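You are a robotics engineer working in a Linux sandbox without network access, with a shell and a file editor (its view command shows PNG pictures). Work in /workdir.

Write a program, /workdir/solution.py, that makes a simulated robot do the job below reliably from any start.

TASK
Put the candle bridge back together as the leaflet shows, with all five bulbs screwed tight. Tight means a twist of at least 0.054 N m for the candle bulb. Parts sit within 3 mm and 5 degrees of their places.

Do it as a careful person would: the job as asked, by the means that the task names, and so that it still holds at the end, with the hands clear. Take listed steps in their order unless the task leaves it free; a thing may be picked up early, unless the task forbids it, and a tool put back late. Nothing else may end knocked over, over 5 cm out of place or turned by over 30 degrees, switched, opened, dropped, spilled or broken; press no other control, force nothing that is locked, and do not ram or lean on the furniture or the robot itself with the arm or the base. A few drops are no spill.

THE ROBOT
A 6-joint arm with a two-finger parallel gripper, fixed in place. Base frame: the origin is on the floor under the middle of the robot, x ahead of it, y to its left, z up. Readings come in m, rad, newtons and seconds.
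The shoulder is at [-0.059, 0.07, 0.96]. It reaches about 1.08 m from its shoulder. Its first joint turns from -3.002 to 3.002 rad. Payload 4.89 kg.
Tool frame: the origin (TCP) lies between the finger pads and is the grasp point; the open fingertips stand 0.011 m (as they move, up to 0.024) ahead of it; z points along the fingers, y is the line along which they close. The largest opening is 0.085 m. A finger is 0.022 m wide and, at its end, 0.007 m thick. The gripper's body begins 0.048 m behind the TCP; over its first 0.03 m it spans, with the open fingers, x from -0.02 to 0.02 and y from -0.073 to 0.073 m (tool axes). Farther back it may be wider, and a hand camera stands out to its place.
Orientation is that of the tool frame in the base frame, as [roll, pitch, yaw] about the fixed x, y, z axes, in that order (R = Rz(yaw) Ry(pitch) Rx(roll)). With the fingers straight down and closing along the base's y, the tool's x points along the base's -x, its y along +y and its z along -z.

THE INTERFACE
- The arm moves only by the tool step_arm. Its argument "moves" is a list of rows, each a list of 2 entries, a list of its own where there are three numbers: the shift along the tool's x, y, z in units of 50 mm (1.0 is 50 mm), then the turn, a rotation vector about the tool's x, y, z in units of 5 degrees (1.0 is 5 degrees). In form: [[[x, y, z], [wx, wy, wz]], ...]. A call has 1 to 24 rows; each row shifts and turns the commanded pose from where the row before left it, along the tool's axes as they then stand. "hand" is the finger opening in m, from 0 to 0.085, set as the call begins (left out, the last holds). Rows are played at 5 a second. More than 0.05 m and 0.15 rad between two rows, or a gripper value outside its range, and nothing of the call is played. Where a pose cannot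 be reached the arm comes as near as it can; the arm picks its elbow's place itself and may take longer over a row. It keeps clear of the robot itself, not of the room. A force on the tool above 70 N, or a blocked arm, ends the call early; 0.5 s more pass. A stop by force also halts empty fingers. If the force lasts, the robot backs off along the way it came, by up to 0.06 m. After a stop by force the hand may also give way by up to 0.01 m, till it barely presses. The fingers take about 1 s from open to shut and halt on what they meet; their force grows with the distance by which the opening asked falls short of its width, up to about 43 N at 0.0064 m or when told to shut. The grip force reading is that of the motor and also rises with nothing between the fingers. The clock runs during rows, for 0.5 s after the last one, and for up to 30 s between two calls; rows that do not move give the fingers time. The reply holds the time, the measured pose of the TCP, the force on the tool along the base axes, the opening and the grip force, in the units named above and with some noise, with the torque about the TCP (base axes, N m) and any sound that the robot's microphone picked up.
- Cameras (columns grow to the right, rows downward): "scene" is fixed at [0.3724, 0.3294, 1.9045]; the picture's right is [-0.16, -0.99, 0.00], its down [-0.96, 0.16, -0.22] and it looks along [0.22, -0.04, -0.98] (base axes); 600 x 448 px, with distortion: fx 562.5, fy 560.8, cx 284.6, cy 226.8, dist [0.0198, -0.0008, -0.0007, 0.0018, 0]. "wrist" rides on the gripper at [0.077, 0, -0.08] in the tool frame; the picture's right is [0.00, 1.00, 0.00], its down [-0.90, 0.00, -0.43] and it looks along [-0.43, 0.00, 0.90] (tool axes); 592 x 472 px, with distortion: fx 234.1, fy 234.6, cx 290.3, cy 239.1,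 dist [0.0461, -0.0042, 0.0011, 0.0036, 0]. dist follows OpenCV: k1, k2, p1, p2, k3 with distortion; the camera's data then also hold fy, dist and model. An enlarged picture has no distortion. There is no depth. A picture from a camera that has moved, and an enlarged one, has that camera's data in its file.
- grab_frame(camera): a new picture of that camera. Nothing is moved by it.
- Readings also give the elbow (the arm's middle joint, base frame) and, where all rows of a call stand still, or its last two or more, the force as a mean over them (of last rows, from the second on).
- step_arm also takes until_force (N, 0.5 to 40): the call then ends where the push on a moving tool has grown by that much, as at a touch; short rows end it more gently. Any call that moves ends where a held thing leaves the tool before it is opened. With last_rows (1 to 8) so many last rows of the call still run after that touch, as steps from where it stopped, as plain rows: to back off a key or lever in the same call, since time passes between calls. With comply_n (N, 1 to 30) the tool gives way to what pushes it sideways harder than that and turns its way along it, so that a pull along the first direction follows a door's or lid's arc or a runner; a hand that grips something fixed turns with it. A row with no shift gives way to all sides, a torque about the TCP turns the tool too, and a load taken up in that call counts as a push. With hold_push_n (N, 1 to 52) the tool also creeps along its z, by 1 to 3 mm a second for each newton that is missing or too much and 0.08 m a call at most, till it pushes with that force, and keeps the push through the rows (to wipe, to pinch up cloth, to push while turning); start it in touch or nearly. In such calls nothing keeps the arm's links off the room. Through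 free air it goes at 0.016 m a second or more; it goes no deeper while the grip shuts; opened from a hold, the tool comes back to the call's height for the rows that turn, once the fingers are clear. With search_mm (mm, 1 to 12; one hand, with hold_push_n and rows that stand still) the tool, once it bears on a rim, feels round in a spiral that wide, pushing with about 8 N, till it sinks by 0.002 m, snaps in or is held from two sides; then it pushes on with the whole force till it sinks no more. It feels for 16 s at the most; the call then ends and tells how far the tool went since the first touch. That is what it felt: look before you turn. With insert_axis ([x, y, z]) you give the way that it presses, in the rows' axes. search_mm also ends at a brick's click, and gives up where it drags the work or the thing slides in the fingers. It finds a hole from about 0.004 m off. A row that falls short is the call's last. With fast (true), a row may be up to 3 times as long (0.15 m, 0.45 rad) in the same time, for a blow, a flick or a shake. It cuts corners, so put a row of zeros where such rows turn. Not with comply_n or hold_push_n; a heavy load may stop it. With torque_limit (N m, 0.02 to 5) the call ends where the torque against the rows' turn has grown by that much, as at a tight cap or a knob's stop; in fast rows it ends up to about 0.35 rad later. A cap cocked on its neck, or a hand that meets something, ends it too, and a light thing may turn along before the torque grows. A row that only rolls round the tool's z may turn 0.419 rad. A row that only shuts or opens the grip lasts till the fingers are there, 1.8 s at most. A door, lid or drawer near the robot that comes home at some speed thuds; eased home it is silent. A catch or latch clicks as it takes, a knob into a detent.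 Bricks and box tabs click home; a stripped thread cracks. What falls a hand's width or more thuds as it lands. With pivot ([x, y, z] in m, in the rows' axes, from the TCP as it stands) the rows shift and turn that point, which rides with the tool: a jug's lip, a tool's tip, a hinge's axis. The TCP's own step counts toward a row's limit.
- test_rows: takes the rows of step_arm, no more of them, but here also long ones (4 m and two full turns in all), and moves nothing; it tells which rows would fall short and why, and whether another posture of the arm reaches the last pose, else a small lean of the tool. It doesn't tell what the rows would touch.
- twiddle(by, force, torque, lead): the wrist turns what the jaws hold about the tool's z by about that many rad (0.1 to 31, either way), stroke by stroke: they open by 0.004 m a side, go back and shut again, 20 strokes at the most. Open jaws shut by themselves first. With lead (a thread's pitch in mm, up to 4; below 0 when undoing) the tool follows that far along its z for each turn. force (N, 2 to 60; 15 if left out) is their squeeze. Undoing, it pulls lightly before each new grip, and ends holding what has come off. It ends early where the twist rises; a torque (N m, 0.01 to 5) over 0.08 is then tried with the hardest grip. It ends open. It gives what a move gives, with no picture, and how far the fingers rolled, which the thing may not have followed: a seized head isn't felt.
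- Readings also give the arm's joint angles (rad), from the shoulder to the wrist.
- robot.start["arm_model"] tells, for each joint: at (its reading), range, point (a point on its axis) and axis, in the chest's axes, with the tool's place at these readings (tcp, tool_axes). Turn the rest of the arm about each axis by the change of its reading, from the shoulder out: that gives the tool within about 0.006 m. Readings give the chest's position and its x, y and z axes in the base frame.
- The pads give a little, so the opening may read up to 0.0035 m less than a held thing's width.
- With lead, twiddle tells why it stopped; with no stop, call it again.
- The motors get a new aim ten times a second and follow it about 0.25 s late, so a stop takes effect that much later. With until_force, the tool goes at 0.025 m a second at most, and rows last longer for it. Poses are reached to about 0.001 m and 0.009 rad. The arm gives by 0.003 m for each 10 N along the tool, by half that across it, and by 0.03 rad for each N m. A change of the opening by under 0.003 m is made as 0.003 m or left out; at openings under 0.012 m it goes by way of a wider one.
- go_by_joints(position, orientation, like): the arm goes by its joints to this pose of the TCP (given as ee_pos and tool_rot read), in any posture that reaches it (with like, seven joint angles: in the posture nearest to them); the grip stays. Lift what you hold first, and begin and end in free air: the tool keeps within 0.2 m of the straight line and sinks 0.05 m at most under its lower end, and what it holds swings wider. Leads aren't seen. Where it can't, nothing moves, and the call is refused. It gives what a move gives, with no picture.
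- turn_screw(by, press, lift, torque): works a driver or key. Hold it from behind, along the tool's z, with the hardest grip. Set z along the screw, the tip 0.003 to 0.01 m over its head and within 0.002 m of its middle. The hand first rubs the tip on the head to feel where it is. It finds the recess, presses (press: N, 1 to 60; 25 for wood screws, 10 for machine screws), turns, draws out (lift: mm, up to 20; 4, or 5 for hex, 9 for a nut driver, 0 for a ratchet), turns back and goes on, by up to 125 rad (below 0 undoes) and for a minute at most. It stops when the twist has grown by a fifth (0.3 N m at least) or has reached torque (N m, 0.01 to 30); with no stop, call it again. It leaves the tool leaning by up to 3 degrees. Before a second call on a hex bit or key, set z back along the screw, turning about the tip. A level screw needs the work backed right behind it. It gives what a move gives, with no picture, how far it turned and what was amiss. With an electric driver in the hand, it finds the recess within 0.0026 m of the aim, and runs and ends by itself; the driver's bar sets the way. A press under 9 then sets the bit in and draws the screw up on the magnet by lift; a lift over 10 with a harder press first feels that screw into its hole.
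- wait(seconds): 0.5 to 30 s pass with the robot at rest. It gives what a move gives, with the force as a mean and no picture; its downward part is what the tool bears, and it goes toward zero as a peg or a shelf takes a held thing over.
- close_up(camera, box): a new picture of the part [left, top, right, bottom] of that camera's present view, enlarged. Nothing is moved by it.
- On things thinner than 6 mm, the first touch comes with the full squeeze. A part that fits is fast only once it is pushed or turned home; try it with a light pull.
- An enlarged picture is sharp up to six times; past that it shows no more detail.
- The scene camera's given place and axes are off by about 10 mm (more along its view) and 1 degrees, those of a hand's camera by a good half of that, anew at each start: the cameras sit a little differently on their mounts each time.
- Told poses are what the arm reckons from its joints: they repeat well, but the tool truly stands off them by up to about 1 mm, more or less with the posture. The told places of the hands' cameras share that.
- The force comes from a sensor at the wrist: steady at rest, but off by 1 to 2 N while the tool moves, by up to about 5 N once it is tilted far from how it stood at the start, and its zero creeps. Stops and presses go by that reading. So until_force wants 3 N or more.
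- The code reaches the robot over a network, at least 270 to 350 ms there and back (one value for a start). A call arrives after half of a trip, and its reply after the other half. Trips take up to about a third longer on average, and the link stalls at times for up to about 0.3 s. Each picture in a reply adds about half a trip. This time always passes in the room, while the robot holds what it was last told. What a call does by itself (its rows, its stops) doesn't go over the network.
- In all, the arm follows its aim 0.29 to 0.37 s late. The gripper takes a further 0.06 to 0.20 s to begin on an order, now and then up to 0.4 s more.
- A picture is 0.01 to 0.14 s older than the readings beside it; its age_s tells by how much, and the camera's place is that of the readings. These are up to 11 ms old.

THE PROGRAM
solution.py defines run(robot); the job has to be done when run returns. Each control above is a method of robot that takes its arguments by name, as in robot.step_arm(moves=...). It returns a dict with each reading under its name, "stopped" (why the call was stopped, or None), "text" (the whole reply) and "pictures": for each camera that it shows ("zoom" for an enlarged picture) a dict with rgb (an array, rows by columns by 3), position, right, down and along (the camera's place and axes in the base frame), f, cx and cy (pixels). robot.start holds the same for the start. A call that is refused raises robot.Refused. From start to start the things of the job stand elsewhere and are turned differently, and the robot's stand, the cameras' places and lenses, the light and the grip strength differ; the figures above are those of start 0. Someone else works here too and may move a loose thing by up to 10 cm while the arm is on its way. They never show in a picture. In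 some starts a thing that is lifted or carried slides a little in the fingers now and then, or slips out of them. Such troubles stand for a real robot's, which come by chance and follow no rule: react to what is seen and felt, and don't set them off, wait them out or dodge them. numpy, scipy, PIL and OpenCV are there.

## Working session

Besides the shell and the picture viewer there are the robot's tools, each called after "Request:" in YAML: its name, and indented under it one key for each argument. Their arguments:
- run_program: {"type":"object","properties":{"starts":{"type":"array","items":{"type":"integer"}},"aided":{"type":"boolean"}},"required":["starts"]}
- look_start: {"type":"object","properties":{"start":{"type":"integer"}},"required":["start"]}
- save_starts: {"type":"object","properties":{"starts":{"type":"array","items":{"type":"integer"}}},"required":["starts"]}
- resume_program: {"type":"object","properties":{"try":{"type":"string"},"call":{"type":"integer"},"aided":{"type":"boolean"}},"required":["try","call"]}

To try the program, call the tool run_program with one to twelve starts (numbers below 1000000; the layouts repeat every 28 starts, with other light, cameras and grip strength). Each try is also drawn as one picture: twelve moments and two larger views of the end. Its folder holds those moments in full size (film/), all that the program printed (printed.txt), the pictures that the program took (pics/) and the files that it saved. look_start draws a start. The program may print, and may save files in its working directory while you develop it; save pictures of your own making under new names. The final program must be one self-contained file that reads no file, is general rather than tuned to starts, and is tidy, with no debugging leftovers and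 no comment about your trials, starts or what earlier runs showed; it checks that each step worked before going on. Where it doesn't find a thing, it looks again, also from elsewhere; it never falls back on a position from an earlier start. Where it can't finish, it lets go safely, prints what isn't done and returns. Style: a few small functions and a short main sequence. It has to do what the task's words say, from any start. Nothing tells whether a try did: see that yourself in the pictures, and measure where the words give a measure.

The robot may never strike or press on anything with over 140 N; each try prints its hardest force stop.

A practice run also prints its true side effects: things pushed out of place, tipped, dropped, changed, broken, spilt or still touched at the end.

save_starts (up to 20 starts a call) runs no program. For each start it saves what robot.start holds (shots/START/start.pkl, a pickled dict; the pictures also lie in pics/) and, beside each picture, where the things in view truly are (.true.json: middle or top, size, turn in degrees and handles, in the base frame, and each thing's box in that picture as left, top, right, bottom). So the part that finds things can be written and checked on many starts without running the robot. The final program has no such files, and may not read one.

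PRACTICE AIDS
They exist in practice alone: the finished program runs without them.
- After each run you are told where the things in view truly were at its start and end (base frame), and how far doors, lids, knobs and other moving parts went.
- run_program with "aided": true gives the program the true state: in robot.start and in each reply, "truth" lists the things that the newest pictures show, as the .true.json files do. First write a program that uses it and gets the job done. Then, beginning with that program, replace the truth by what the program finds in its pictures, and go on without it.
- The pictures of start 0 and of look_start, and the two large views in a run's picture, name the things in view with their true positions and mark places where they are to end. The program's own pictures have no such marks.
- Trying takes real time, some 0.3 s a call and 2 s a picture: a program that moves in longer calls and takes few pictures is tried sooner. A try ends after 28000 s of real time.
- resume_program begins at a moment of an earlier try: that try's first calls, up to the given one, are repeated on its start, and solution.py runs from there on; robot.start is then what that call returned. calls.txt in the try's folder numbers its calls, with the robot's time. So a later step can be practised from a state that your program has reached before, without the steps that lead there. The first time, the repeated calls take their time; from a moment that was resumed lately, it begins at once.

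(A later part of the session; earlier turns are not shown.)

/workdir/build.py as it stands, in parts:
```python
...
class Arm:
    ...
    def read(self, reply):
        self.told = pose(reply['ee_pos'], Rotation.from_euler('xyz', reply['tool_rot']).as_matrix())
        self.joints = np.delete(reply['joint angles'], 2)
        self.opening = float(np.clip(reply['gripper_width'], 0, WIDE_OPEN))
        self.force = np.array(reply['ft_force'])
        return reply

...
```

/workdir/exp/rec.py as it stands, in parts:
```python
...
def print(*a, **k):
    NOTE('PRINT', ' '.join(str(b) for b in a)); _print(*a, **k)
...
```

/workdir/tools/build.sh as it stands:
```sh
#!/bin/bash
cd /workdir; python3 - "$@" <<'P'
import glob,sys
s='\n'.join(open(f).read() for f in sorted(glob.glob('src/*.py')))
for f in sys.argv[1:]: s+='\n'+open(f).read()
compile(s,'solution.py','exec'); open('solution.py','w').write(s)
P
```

View /tmp/a.png

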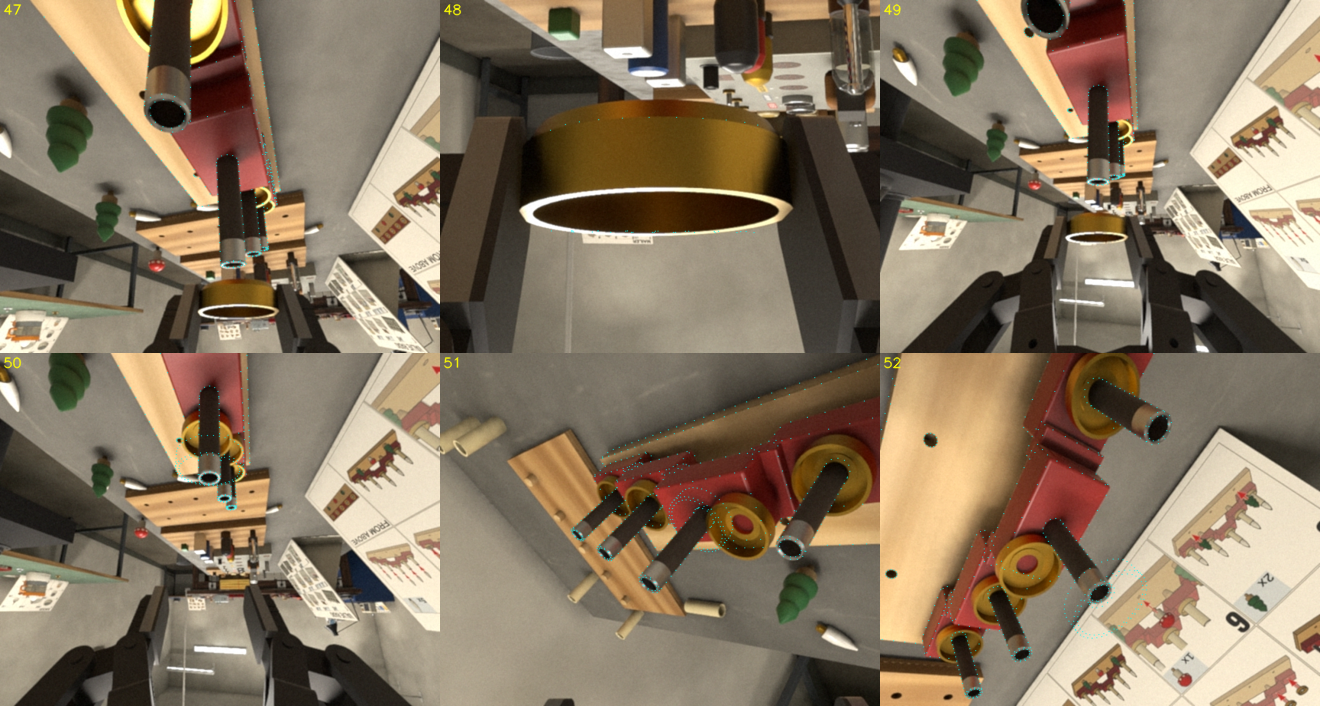

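```bash
cd /workdir && cat > /tmp/n1.py <<'E'
import glob,re,collections
C=collections.Counter(); S=[]
for f in sorted(glob.glob('/workdir/runs/0[2-9]*/notes.txt')):
    L=open(f).read().split('\n'); cur=None
    for l in L:
        m=re.search(r' plan cost (\S+) tilt (\d+)/(\d+) w (\S+)\+',l)
        if m: plan=m
        m=re.search(r' pre <(\w+) ',l)
        if m: kind=m.group(1)
        if re.search(r' grip ',l):
            try: cur=(kind,'len' if kind=='bulb' and float(plan.group(4))>40 else ''); C[cur]+=1
            except Exception: pass
        if 'slipped out' in l: S.append((f.split('/')[-2],cur,l[:12]))
print(C); [print(s) for s in S]
E
python3 /tmp/n1.py; cat src/75_grasp.py | sed -n 1,175p
```

```text
Counter({('bulb', ''): 189, ('ring', ''): 174, ('sleeve', ''): 153, ('tree', ''): 52, ('bulb', 'len'): 43, ('toadstool', ''): 27})
('024_start11', ('ring', ''), 'v35 c98 PRIN')
('024_start3', ('ring', ''), 'v41 c115 PRI')
('032_start7', ('ring', ''), 'v23 c63 PRIN')
('036_start58', ('bulb', ''), 'v106 c298 PR')
('041_start58', ('bulb', 'len'), 'v119 c377 PR')
('042_start107', ('bulb', 'len'), 'v117 c358 PR')

# ---------------------------------------------------------------- planning grasps and releases

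# A grip is the tool's pose in the frame of the held part.
ASIDE_LEANS = {RING: [0], SLEEVE: [0, 90], BULB: [90], FIR: [99], TOADSTOOL: [70]}
STEEPEST = 62 * DEG
LIFT, HOVER, RETREAT, LET_GO = 80 * MM, 22 * MM, 55 * MM, 8 * MM

Grasp = namedtuple('Grasp', 'cost frame grip width opening')


class Seat(namedtuple('Seat', 'shape x y entry depth')):
    """A place on the bridge (mm): where a part's foot meets it, and how much lower the part ends."""

    def frame(self, bridge, sunk=None):
        return bridge.pose @ pose(np.array([self.x, self.y, self.entry - (self.depth if sunk is None else sunk / MM)]) * MM)

    def __str__(self):
        return f'{self.shape.name} at {self.x:+d} mm'


SEATS = [*[Seat(shape, *post, depth) for shape, depth in ((RING, 64), (SLEEVE, 60), (BULB, 10.3)) for post in POSTS],
         *[Seat(shape, *place, 12) for shape, place in zip((FIR, FIR, TOADSTOOL), BRIDGE_HOLES)]]


def spins(count):
    return pose(axes=turn(UP * np.linspace(0, 2 * np.pi, count, endpoint=False)[:, None]))


def tilt(tools):
    return angle(tools[..., :3, 2], -UP)


def grips_at(points, axes, side, depth, widths):
    """Grips that have points of a part this far beside the pads' middle and behind their tips."""
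    on_pad = np.column_stack([side, 0 * side, fingertip(widths) - depth])
    return pose(points - np.einsum('nij,nj->ni', axes, on_pad), axes)


def outer_radii(shape, step):
    """Heights along a turned part, and its radius at each."""
    outline = np.vstack([spaced(a, b, step / 3) for a, b in shape.pieces[0].sides])
    radii = np.zeros(int(shape.high[2] / step) + 1)
    np.maximum.at(radii, np.int32(outline[:, 1] / step), outline[:, 0])
    return (np.arange(len(radii)) + 0.5) * step, radii


def crosswise_grips(shape, for_seat):
    """Grips across a part, with their widths and costs; for seating, only those on its widest stretch."""
    step = 0.5 * MM
    heights, radii = outer_radii(shape, step)
    widest = heights[radii > radii.max() - 0.1 * MM]
    stations = widest.mean() + np.arange(-9, 10) * (18 * MM if shape is SLEEVE else 6 * MM)
    within = widest if for_seat else heights
    slant, station, side, depth = np.array(list(itertools.product(
        np.arange(*((-170, 181) if not for_seat else (-60, 61) if shape is RING else (-10, 61)), 10) * DEG,
        stations[(stations > within[0]) & (stations < within[-1])],
        np.array([0, -4, 4, -7, 7]) * MM, np.array([2, 4, 6, 9, 14]) * MM))).T
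    axes = turn(Y * (np.pi - slant)[:, None])
    along = heights - station[:, None]
    beside, behind = np.abs(side[:, None] + along * axes[:, 2, :1]), depth[:, None] - along * axes[:, 2, 2:]
    under_pad = (beside < 10 * MM) & (behind > 1 * MM) & (behind < 35 * MM)
    half = np.where(under_pad, radii, 0).max(1)
    touching = step * np.sum(under_pad & (radii > half[:, None] - 0.3 * MM), 1)
    off_pad = np.hypot(np.maximum(beside - 12 * MM, 0), np.maximum(-behind - 1 * MM, 0))
    wider = np.sqrt(np.maximum(radii ** 2 - off_pad ** 2, 0).max(1)) - half
    widths = 2 * (radii.max() - np.floor((radii.max() - half) / MM) * MM)
    grips = grips_at(station[:, None] * UP, axes, side, depth, widths)
    body = hand_spheres(2 * radii.max())
    clear = room_for_spheres(carry(grips, body[:, :3]), body[:, 3], [Thing(shape, pose())], 5 * MM) > 1 * MM
    costs = (1.5 * ramp(touching, np.clip(np.ptp(widest), 5 * MM, 16 * MM), 0) + 0.03 * np.abs(side) / MM + 0.04 * (14 - depth / MM)
             + 0.015 * np.abs(station - max(widest.mean(), widest[-1] - 15 * MM)) / MM + 0.5 * wider / MM
             + for_seat * (slant / STEEPEST) ** 2)
    keep = clear & (wider < 0.8 * MM) & (touching >= (4 * MM if for_seat else 1 * MM)) & (half > 3.5 * MM)
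    return grips[keep], widths[keep], costs[keep]


def lengthwise_grips(shape):
    """Grips from end to end of a slender part, with their widths and costs."""
    skew, roll, side, depth = np.array(list(itertools.product(
        np.arange(-16, 17, 4) * DEG, np.arange(-180, 180, 15) * DEG, np.arange(-8, 9, 2) * MM, np.array([3.5, 5.5]) * MM))).T
    span = shape.high[2]
    axes = turn(X * np.pi / 2) @ turn(UP * skew[:, None]) @ turn(Y * roll[:, None])
    across, down = (span / 2 * np.abs(axes[:, 2, k]) for k in (0, 2))
    widths = np.round(span * np.cos(skew) / MM) * MM
    costs = 0.5 + 0.1 * (np.abs(side) + across) / MM + 3 * np.abs(skew) + 0.2 * (5.5 - depth / MM)
    keep = np.abs(side) + across < 8.5 * MM
    return grips_at(span / 2 * UP, axes, side, depth + down, widths)[keep], widths[keep], costs[keep]


@functools.cache
def grips_for(shape, for_seat):
    """Grips, their widths and their costs: those by which a part can be seated, or all by which it can be moved."""
    families = [crosswise_grips(shape, for_seat)] + ([] if for_seat or shape is RING else [lengthwise_grips(shape)])
    return [np.concatenate(column) for column in zip(*families)]


def way_up(tools):
    """The most upright direction along which the fingers slide off a part."""
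    closing = tools[..., :3, 1]
    return unit(UP - closing * closing[..., 2:])


def room_above(tools, ways, heights, opening, things, enough=12 * MM):
    """Least room for hand and arm while the tool rises along some ways to these heights."""
    room = np.full(len(tools), np.inf)
    for height in heights:
        alive = np.flatnonzero(room > 0)
        raised = shifted(tools[alive], height * ways[alive])
        room[alive] = np.minimum(room[alive], room_for_hand(raised, opening, things, enough))
        if height in (heights[0], heights[-1]):
            room[alive] = np.minimum(room[alive], room_for_arm(joints_for(raised), things, enough))
    return room


def cheapest(prior, extra, batch, patience):
    """Index and cost of a good option. Extra costs are worked out batch by batch, in the order of the prior ones."""
    order = np.argsort(prior)[:np.isfinite(prior).sum()]
    best, lowest = None, np.inf
    while len(order) and patience and prior[order[0]] < lowest - 0.2:
        some, order = order[:batch], order[batch:]
        costs = prior[some] + extra(some)
        if costs.min() < lowest:
            best, lowest = some[costs.argmin()], costs.min()
        patience -= best is not None
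        batch *= 1 if best is not None or batch > 2000 else 2
    return best, lowest


def strain(tools):
    """What tool poses cost by their nearness to the joints' limits; without end where they are out of reach."""
    joints = joints_for(tools)
    margin = np.minimum(joints - JOINT_LOW, JOINT_HIGH - joints).min(1)
    return np.where(np.isfinite(margin), 0.5 * ramp(margin, 0.4, 0), np.inf)


def cramp(tools, things):
    """What tool poses cost by the arm's nearness to things."""
    return 3 * ramp(room_for_arm(joints_for(tools), things, 40 * MM), 40 * MM, 0)


def best_release(frames, costs, grip, width, rise, things):
    """The best of some poses in which a held part can be brought down from a height and let go; and its cost."""
    tools, body = frames @ grip, hand_spheres(width)

    def extra(some):
        low = room_for_hand(tools[some], width + LET_GO, things, 3 * MM)
        cost, at = np.full(len(some), np.inf), tools[some[low > 1 * MM]]
        room = room_above(at, 0 * at[:, 0, :3] + UP, np.linspace(rise / 7, rise, 7), width + LET_GO, things, 6 * MM)
        spare = room_for_spheres(carry(at, body[:, :3]), body[:, 3], things, 25 * MM)
        cost[low > 1 * MM] = np.where(room > 1.5 * MM, 2 * ramp(room, 6 * MM, 0) + ramp(spare, 25 * MM, 0), np.inf)
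        return cost + ramp(low, 3 * MM, 0)

    best, cost = cheapest(costs + strain(tools) + cramp(tools, things), extra, 36, 3)
    return (None if best is None else frames[best]), cost


def turning(tools, start):
    """What it costs to turn the hand from one pose to others."""
    return 0.3 * np.sqrt(length(turn_between(start, tools)))


def release_on_seat(seat, bridge, grip, width, things, start):
    """The best pose in which to let go of a part at its seat: fully home if the hand has room for that."""
    depth = 5 * MM if seat.shape is BULB else seat.depth * MM
    shorts = [short for short in np.array([0, 4, 10, 20, 30]) * MM if short < 0.5 * depth]
    frames = np.concatenate([seat.frame(bridge, depth - short) @ spins(36) for short in shorts])
    costs = np.repeat(shorts, 36) / (15 * MM) + turning(frames @ grip, start)
    return best_release(frames, costs, grip, width, depth + RETREAT, things)


def free_places(shape, table, things, count=8):
    """Poses on the table that are far from other things and within easy reach, and what each costs.

    A part that is laid down there points along -y; the hand must then be able to take it from that side.
```

```bash
cd /workdir && sed -n 176,350p src/75_grasp.py; cat src/70_plan.py; cat /tmp/all.out
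```

```text
    """
    spots = carry(table.pose, np.array(list(itertools.product(np.arange(0.12, 1, 0.02), np.arange(0.07, 0.55, 0.02), [0]))))
    room = np.minimum(*(distance_to(without(things, table), spots + height * UP, 0.11) for height in (10 * MM, 80 * MM)))
    costs = np.where(room > 45 * MM, 20 * (0.11 - room) + 0.5 * RANDOM.random(len(spots)), np.inf)
    costs += 10 * np.maximum(np.abs(length((spots - SHOULDER)[:, :2]) - 0.6) - 0.12, 0)
    costs += 10 * np.maximum(0.14 - carry(inverse(table.pose), spots)[:, 1], 0)
    chosen = []
    for spot in np.argsort(costs)[:np.isfinite(costs).sum()]:
        if len(chosen) < count and np.all(length(spots[chosen] - spots[spot]) > 0.07):
            chosen.append(spot)
    places, costs = (pose(spots[chosen])[:, None] @ spins(12)).reshape(-1, 4, 4), np.repeat(costs[chosen], 12)
    for slant in [0] if shape is RING else [35 * DEG, 55 * DEG]:
        again = places @ pose(10 * MM * UP, axes_from(heading(np.pi / 2, slant - np.pi / 2), Y))
        room = room_on_way(joints_for(again), 0.04, without(things, table))
        costs += np.minimum(strain(again), 1) + 3 * ramp(room, TRAVEL_ROOM, 0)
    best = np.argsort(costs)[:48]
    return places[best], costs[best]


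def lowest_of_hand(tools, opening):
    """Height of the hand's lowest point in each tool pose."""
    spheres = np.vstack([finger_spheres(opening)[0], hand_spheres(opening)])
    return (carry(tools, spheres[:, :3])[..., 2] - spheres[:, 3]).min(-1)


def release_aside(shape, places, place_costs, grip, width, things, start):
    """The best pose in which to lay a part down at one of the places: as it would rest, or else nearly so."""
    leans = np.repeat(np.unique([*ASIDE_LEANS[shape], 0, 30, 45, 60, 75, 90]), 24)
    attitudes = pose(axes=turn(X * leans[:, None] * DEG)) @ np.tile(spins(24), (len(leans) // 24, 1, 1))
    lowest = carry(attitudes, shape.hull)[..., 2].min(1)
    drops = np.maximum(lowest - lowest_of_hand(attitudes @ grip, width + LET_GO) + 1.5 * MM, 0)
    attitudes = shifted(attitudes, (drops - lowest)[:, None] * UP - carry(attitudes, shape.middle[None])[:, 0] * [1, 1, 0])
    topples = np.minimum(np.abs(leans[:, None] - ASIDE_LEANS[shape]).min(1), np.where((leans == 0) & (shape is not BULB), 30, 90))
    tools = attitudes @ grip
    costs = (tilt(tools) / STEEPEST) ** 2 + 2 * np.abs(tools[:, 2, 1]) + drops / (3 * MM) + topples / 15
    chosen = np.argsort(np.where(tilt(tools) < STEEPEST, costs, np.inf))[:12]
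    frames = (places[:, None] @ attitudes[chosen]).reshape(-1, 4, 4)
    costs = (place_costs[:, None] + costs[chosen]).ravel() + turning(frames @ grip, start) / 2
    return best_release(frames, costs, grip, width, LIFT, things)


def best_openings(tools, width, things):
    """For each grasp of a part of this width: what the lack of room costs, and the opening to come in with."""
    costs, openings, alive = np.full(len(tools), np.inf), np.zeros(len(tools)), np.arange(len(tools))
    for gap, price in (1.5 * MM, 1.2), (2.5 * MM, 0.6), (5 * MM, 0):
        gap = min(gap, (WIDE_OPEN - width) / 2)
        low = room_for_hand(tools[alive], width + 2 * gap, things, 3 * MM)
        alive, low = alive[low > 1.2 * MM], low[low > 1.2 * MM]
        room = room_above(tools[alive], way_up(tools[alive]), np.array([4, 12, 22, 35, 55, 80]) * MM, width + 2 * gap, things, 5 * MM)
        cost = np.where(room > 1.2 * MM, price + 0.3 * ramp(low, 2.5 * MM, 1 * MM) + 1.5 * ramp(room, 5 * MM, 1 * MM), np.inf)
        better = cost < costs[alive]
        costs[alive[better]], openings[alive[better]] = cost[better], width + 2 * gap
    return costs, openings


def plan_grasp(part, others, for_seat, release_cost, failed):
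    """The best grasp of a part, unlike the failed ones; release_cost(grip, width) tells what a grip costs later on."""
    grips, widths, costs = grips_for(part.shape, for_seat)
    level = np.cross(UP + 1e-6 * X, part.axis)
    ends = [part, end_over_end(part)] if part.shape is SLEEVE and part.axis[2] < 0.9 else [part]
    frames = np.concatenate([pose(end.pose[:3, 3], axes_from(end.axis, np.cross(level, end.axis))) @ spins(24) for end in ends])
    frame_of, grip_of = np.indices((len(frames), len(grips))).reshape(2, -1)
    upright = (frames[:, 2, :3] @ grips[:, :3, 2].T).ravel() < -np.cos(STEEPEST)
    frame_of, grip_of = frame_of[upright], grip_of[upright]
    tools = frames[frame_of] @ grips[grip_of]
    prior = costs[grip_of] + (tilt(tools) / STEEPEST) ** 2 + 2 * np.abs(tools[:, 2, 1]) + strain(tools)
    for tool in failed:
        if length(tool[:3, 3] - part.middle) < 60 * MM:
            prior += 2 * (np.abs(tools[:, :3, 1] @ tool[:3, 1]) > 0.9) + 2 * (tools[:, :3, 2] @ tool[:3, 2] > 0.99)
    later = functools.cache(lambda index: release_cost(grips[index], widths[index]))
    openings = np.zeros(len(tools))

    def extra(some):
        now, total = np.full((2, len(some)), np.inf)
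        for width in np.unique(widths[grip_of[some]]):
            alike = np.flatnonzero(widths[grip_of[some]] == width)
            now[alike], openings[some[alike]] = best_openings(tools[some[alike]], width, others)
        now += cramp(tools[some], others)
        for k in np.argsort(now + prior[some])[:np.isfinite(now).sum()]:
            total[k] = now[k] + later(grip_of[some[k]])
            if len(np.unique(grip_of[some[np.isfinite(total)]])) > 2:
                break
        return total

    best, cost = cheapest(prior, extra, 200, 4)
    return None if best is None else Grasp(cost, frames[frame_of[best]], grips[grip_of[best]], widths[grip_of[best]], openings[best])


def cost_of_shifts(part, shifts, table, solids, loose, give):
    """What it costs to shift a part over the table in a straight line, for it to end in the open.

    On the way it may brush against the solids by some give, and shove other parts.
    """
    places = part.hull[::3] + shifts[:, None, None] * np.linspace(0, 1, 20)[:, None, None]
    walls, crowd = (distance_to(things, places, 28 * MM).min(-1) for things in (solids, loose))
    brushing, shoving = (np.minimum(gaps[:, 0], 0) - gaps.min(1) for gaps in (walls, crowd))
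    inside = carry(inverse(table.pose), places[:, -1])
    rims = np.minimum(inside[..., :2].min((1, 2)), 0.6 - inside[..., 1].max(1))
    room = np.minimum(walls, crowd)[:, -1]
    costs = (length(shifts) / 0.2 + 3 * ramp(room, 28 * MM, 0) + 2 * ramp(room, 20 * MM, 15 * MM) + 6 * ramp(rims, 0.08, 0.02)
             + 2 * ramp(shoving, 0, 3 * MM) + 3 * ramp(brushing, 0, 5 * MM))
    return np.where(brushing < give, costs, np.inf)


def best_stroke(starts, strokes, costs, at_start, on_way):
    """The best of some strokes of the shut fingers that are clear of the things that count at the start and on the way."""
    def extra(some):
        room = np.full(len(some), np.inf)
        rises = np.array([0, 6, 14, 25, 45, 80]) * MM
        for tools, ways, steps, things in ((starts, UP + 0 * strokes, rises, at_start), (ends, UP + 0 * strokes, rises, on_way),
                                           (starts, strokes, np.linspace(0.95, 0.05, 14), on_way)):
            free = np.flatnonzero(room > 1.5 * MM)
            room[free] = np.minimum(room[free], room_above(tools[some[free]], ways[some[free]], steps, 0, things, 4 * MM))
        return np.where(room > 1.5 * MM, 0.5 * ramp(room, 3 * MM, 1.5 * MM), np.inf)

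    ends = shifted(starts, strokes)
    return cheapest(costs + strain(starts) + strain(ends), extra, 200, 3)[0]


def plan_roll(part, table, solids, loose, fixed):
    """For shut fingers that press on a lying part and roll it off a wall: their first pose, their stroke, and its shift."""
    level, rolls = axes_from(-UP, part.axis), np.array([0, -3, 3, -5, 5, -7, 7, -10, 10, -14, 14]) * MM
    costs = cost_of_shifts(part, rolls[:, None] * level[:, 1], table, solids, loose, 1 * MM)
    roll, lean, spin, ahead, beside = np.array(list(itertools.product(
        range(len(rolls)), (-8, -4, 0, 4, 8), range(0, 360, 15), (-4, 0, 4), range(-8, 9)))).T
    faces, twists = level @ turn(X * lean[:, None] * DEG), turn(UP * spin[:, None] * DEG)
    touch = np.column_stack([ahead, beside, 0 * ahead]) * MM
    margin = np.min([[11 * MM, 7.5 * MM] - np.abs(np.einsum('nij,ni->nj', twists, spot)[:, :2])
                     for spot in (touch, touch - rolls[roll, None] * Y)], (0, 2))
    heights, radii = outer_radii(part.shape, 0.5 * MM)
    belly = carry(part.pose, heights[radii > radii.max() - 0.1 * MM].mean() * UP)
    starts = pose(belly - np.einsum('nij,nj->ni', faces, touch + (radii.max() + fingertip(0)) * UP), faces @ twists)
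    strokes = rolls[roll, None] * (level[:, 1] + faces[:, :, 1])
    useful = (margin > 2 * MM) & (costs[roll] < costs[0] - 0.2) & (abs(part.axis[2]) < 0.3)
    prior = np.where(useful, costs[roll] + np.abs(lean) / 12 + 0.6 * ramp(margin, 5 * MM, 2 * MM), np.inf)
    best = best_stroke(starts, strokes, prior, fixed + loose, fixed + loose)
    return None if best is None else (starts[best], strokes[best], rolls[roll[best]] * level[:, 1])


def plan_hook(ring, table, solids, loose, fixed):
    """The same for fingers that reach into a ring with one corner and draw it nearer."""
    outward = np.arctan2(*(ring.middle - SHOULDER)[1::-1])
    shifts = (heading(outward + np.arange(120, 241, 20) * DEG) * np.array([20, 35, 60])[:, None, None] * MM).reshape(-1, 3)
    costs = cost_of_shifts(ring, shifts, table, solids, loose, 1 * MM) + 80 * shifts @ heading(outward)
    shift, swing, lean, spin = np.array(list(itertools.product(range(len(shifts)), range(-36, 37, 6), range(20, 50, 2), range(15, 360, 30)))).T
    attitudes = pose(axes=axes_from(heading(outward + swing * DEG, (lean - 90) * DEG), UP) @ turn(UP * spin[:, None] * DEG))
    corners = carry(attitudes, finger_spheres(0)[0][:, :3])
    lowest = corners[np.arange(len(corners)), corners[..., 2].argmin(1)]
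    starts = shifted(attitudes, carry(ring.pose, 5 * MM * UP) - 12.5 * MM * heading(outward) - lowest)
    prior = costs[shift] + cramp(starts, fixed + loose) + (0 if ring.axis[2] > 0.95 else np.inf)
    best = best_stroke(starts, shifts[shift], prior, fixed + loose, fixed + loose)
    return None if best is None else (starts[best], shifts[shift[best]], shifts[shift[best]])


def plan_sweep(part, table, solids, loose, fixed):
    """The first pose and the stroke of shut fingers that push a part out of a tight place."""
    edges = [np.arctan2(*solid.pose[1::-1, 0]) + np.arange(4) * np.pi / 2 for solid in solids if solid.distance(part.hull, 0.03).min() < 0.03]
    ways, travels = heading(np.concatenate([*edges, np.arange(0, 360, 20) * DEG])), np.arange(0.03, 0.3, 0.02)
    costs = cost_of_shifts(part, (ways[:, None] * travels[:, None]).reshape(-1, 3), table, solids, loose, 5 * MM).reshape(len(ways), -1)
    travels, costs = travels[costs.argmin(1)], costs.min(1) + RANDOM.random(len(ways))
    leans = np.vstack([[0, 0, 0], *[lean * DEG * heading(np.arange(4) * np.pi / 2) for lean in (12, 24)]])
    attitudes = (pose(axes=turn(leans))[:, None] @ spins(12) @ pose(axes=turn(np.pi * Y))).reshape(-1, 4, 4)
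    tips = carry(attitudes, fingertip(0) * UP[None])[:, 0] * [1, 1, 0] + lowest_of_hand(attitudes, 0)[:, None] * UP
    way, attitude, side, back = np.array(list(itertools.product(
        range(len(ways)), range(len(attitudes)), range(-12, 13, 4), (18, 24, 30, 38, 46)))).T
    foot = part.middle * [1, 1, 0] + (part.hull[:, 2].min() + 3 * MM) * UP
    starts = pose(foot + 0 * ways[way], axes_from(UP, ways[way])) @ shifted(
        attitudes[attitude], np.column_stack([-back, side, 0 * side]) * MM - tips[attitude])
    strokes = ways[way] * (travels[way] + (back - 15) * MM)[:, None]
    prior = costs[way] + np.abs(side) / 8 + back / 60 + 2 * tilt(starts) + 0.5 * np.abs(attitudes[attitude, 1, 1])
    best = best_stroke(starts, strokes, prior, [part, *loose, *fixed], fixed + [other for other in loose if other.axis[2] > 0.9])
    return None if best is None else (starts[best], strokes[best])

# ---------------------------------------------------------------- planning paths and viewpoints

TRAVEL_ROOM = 25 * MM


def room_on_way(joints, opening, things, load=None):
    """Room for arm, hand and load (its hull in the tool frame) in each posture."""
    tools = tool_at(joints)
    room = np.minimum(room_for_arm(joints, things, TRAVEL_ROOM), room_for_hand(tools, opening, things, TRAVEL_ROOM))
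    return room if load is None else np.minimum(room, distance_to(things, carry(tools, load), TRAVEL_ROOM).min(-1))


def postures_above(joints):
    """A posture itself, and some with the tool higher up, drawn in or set upright."""
    tool = tool_at(joints)
    inward = unit((SHOULDER - tool[:3, 3]) * [1, 1, 0])
    options = [joints]
    for rise in 0.04, 0.09, 0.15, 0.22, 0.3, 0.38:
        tries = joints_for(shifted(tool, rise * UP + np.array([0, 0.15, 0.4, 0.8])[:, None] * rise * inward))
        options += list(tries[np.isfinite(tries[:, 0])][:1])
    swing, lift, bend, _, _, roll = joints
    options += [np.array([swing, lift - back, bend, lift - back + bend, np.pi / 2, roll]) for back in (0.25, 0.5)]
    return options + [joints - [0, back, 0, back, 0, 0] for back in (0.25, 0.5)]


def postures_about(joints):
    """Some postures, drawn by chance, that have the tool higher up."""
    options = np.clip(joints + RANDOM.normal(0, [0.3, 0.3, 0.3, 0.5, 0.5, 0.3], (150, 6)), JOINT_LOW, JOINT_HIGH)
    return postures_above(joints) + list(options[tool_at(options)[:, 2, 3] > tool_at(joints)[2, 3] + 0.05][:40])


def route(start, goal, opening, things, load=None):
    """The shortest clear way between two postures that is found over raised postures at both ends."""
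    ends = tool_at(np.array([start, goal]))
    end_room = room_on_way(np.array([start, goal]), opening, things, load)

    @functools.cache
    def clear(first, last):
        dense = np.linspace(first, last, 3 * len(joint_line(np.array(first), np.array(last))) + 1)
        from_ends = length(tool_at(dense)[:, None, :3, 3] - ends[:, :3, 3])
        needed = np.minimum((end_room - 1 * MM + 0.15 * np.maximum(from_ends - 0.01, 0)).min(1), 0.9 * TRAVEL_ROOM)
        return np.all(room_on_way(dense, opening, things, load) >= np.maximum(needed, min(end_room.min() - 1 * MM, 3 * MM)))

    for postures in postures_above, postures_about:
        ways = np.array([[start, first, last, goal] for first, last in itertools.product(postures(start), postures(goal))])
        for way in ways[np.argsort(length(np.diff(tool_at(ways)[..., :3, 3], axis=1)).sum(1))]:
            if all(clear(tuple(way[leg]), tuple(way[leg + 1])) for leg in (0, 2, 1)):
                return np.vstack([joint_line(a, b) for a, b in zip(way, way[1:]) if np.any(a != b)] or [goal])
    raise Trouble('no clear way for the arm')


def effort(start, joints):
    """A measure of how long the arm takes from one posture to others."""
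    return length((joints - start) * [1, 1, 1, 0.6, 0.6, 0.4])


def viewpoints(arm, points, distance, slant, things, screens, earlier=(), novelty=0.0):
    """Postures, best first, from which the camera sees the points past the screens at about this slant.

    They look from another side than the earlier views; with novelty the hand is also turned differently.
    """
    grid = np.array(list(itertools.product(np.arange(0, 360, 30), (8, 22, 36, 50), np.arange(0, 360, 30), (1, 1.3))))
    outward = heading(grid[:, 0] * DEG, (90 - grid[:, 1]) * DEG)
    eyes = points.mean(0) + outward * distance * grid[:, 3:]
    gaze = pose(arm.camera_on_tool[:3, 3], turn(-9 * DEG * Y))
    tools = pose(eyes, axes_from(-outward, heading(grid[:, 2] * DEG))) @ inverse(gaze)
    joints = joints_for(tools)
    cost = 1.5 * np.abs(grid[:, 1] * DEG - slant) + 0.4 * effort(arm.joints, joints) + grid[:, 3]
    for view in earlier:
        cost += 3 * np.maximum(40 * DEG - angle(outward, view.eye - points.mean(0)), 0)
        cost += novelty * np.maximum(110 * DEG - length(turn_between(tools, view.tool)), 0)
    order = np.flatnonzero(np.isfinite(cost) & (tools[:, 2, 2] < -0.5))
    order = order[room_on_way(joints[order], WIDE_OPEN, things) > 0.95 * TRAVEL_ROOM]
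    places, index = np.unique(eyes[order], axis=0, return_inverse=True)
    hidden = 1 - in_sight(points + 0 * places[:, None], places[:, None], screens).mean(-1)
    return joints[order[np.argsort(cost[order] + 4 * hidden[index.ravel()])]]

G 150
```

```bash
cd /workdir && tools/build.sh exp/rec.py && python3 -c "import ast;ast.parse(open('solution.py').read())"
```

```text
(no output)
```

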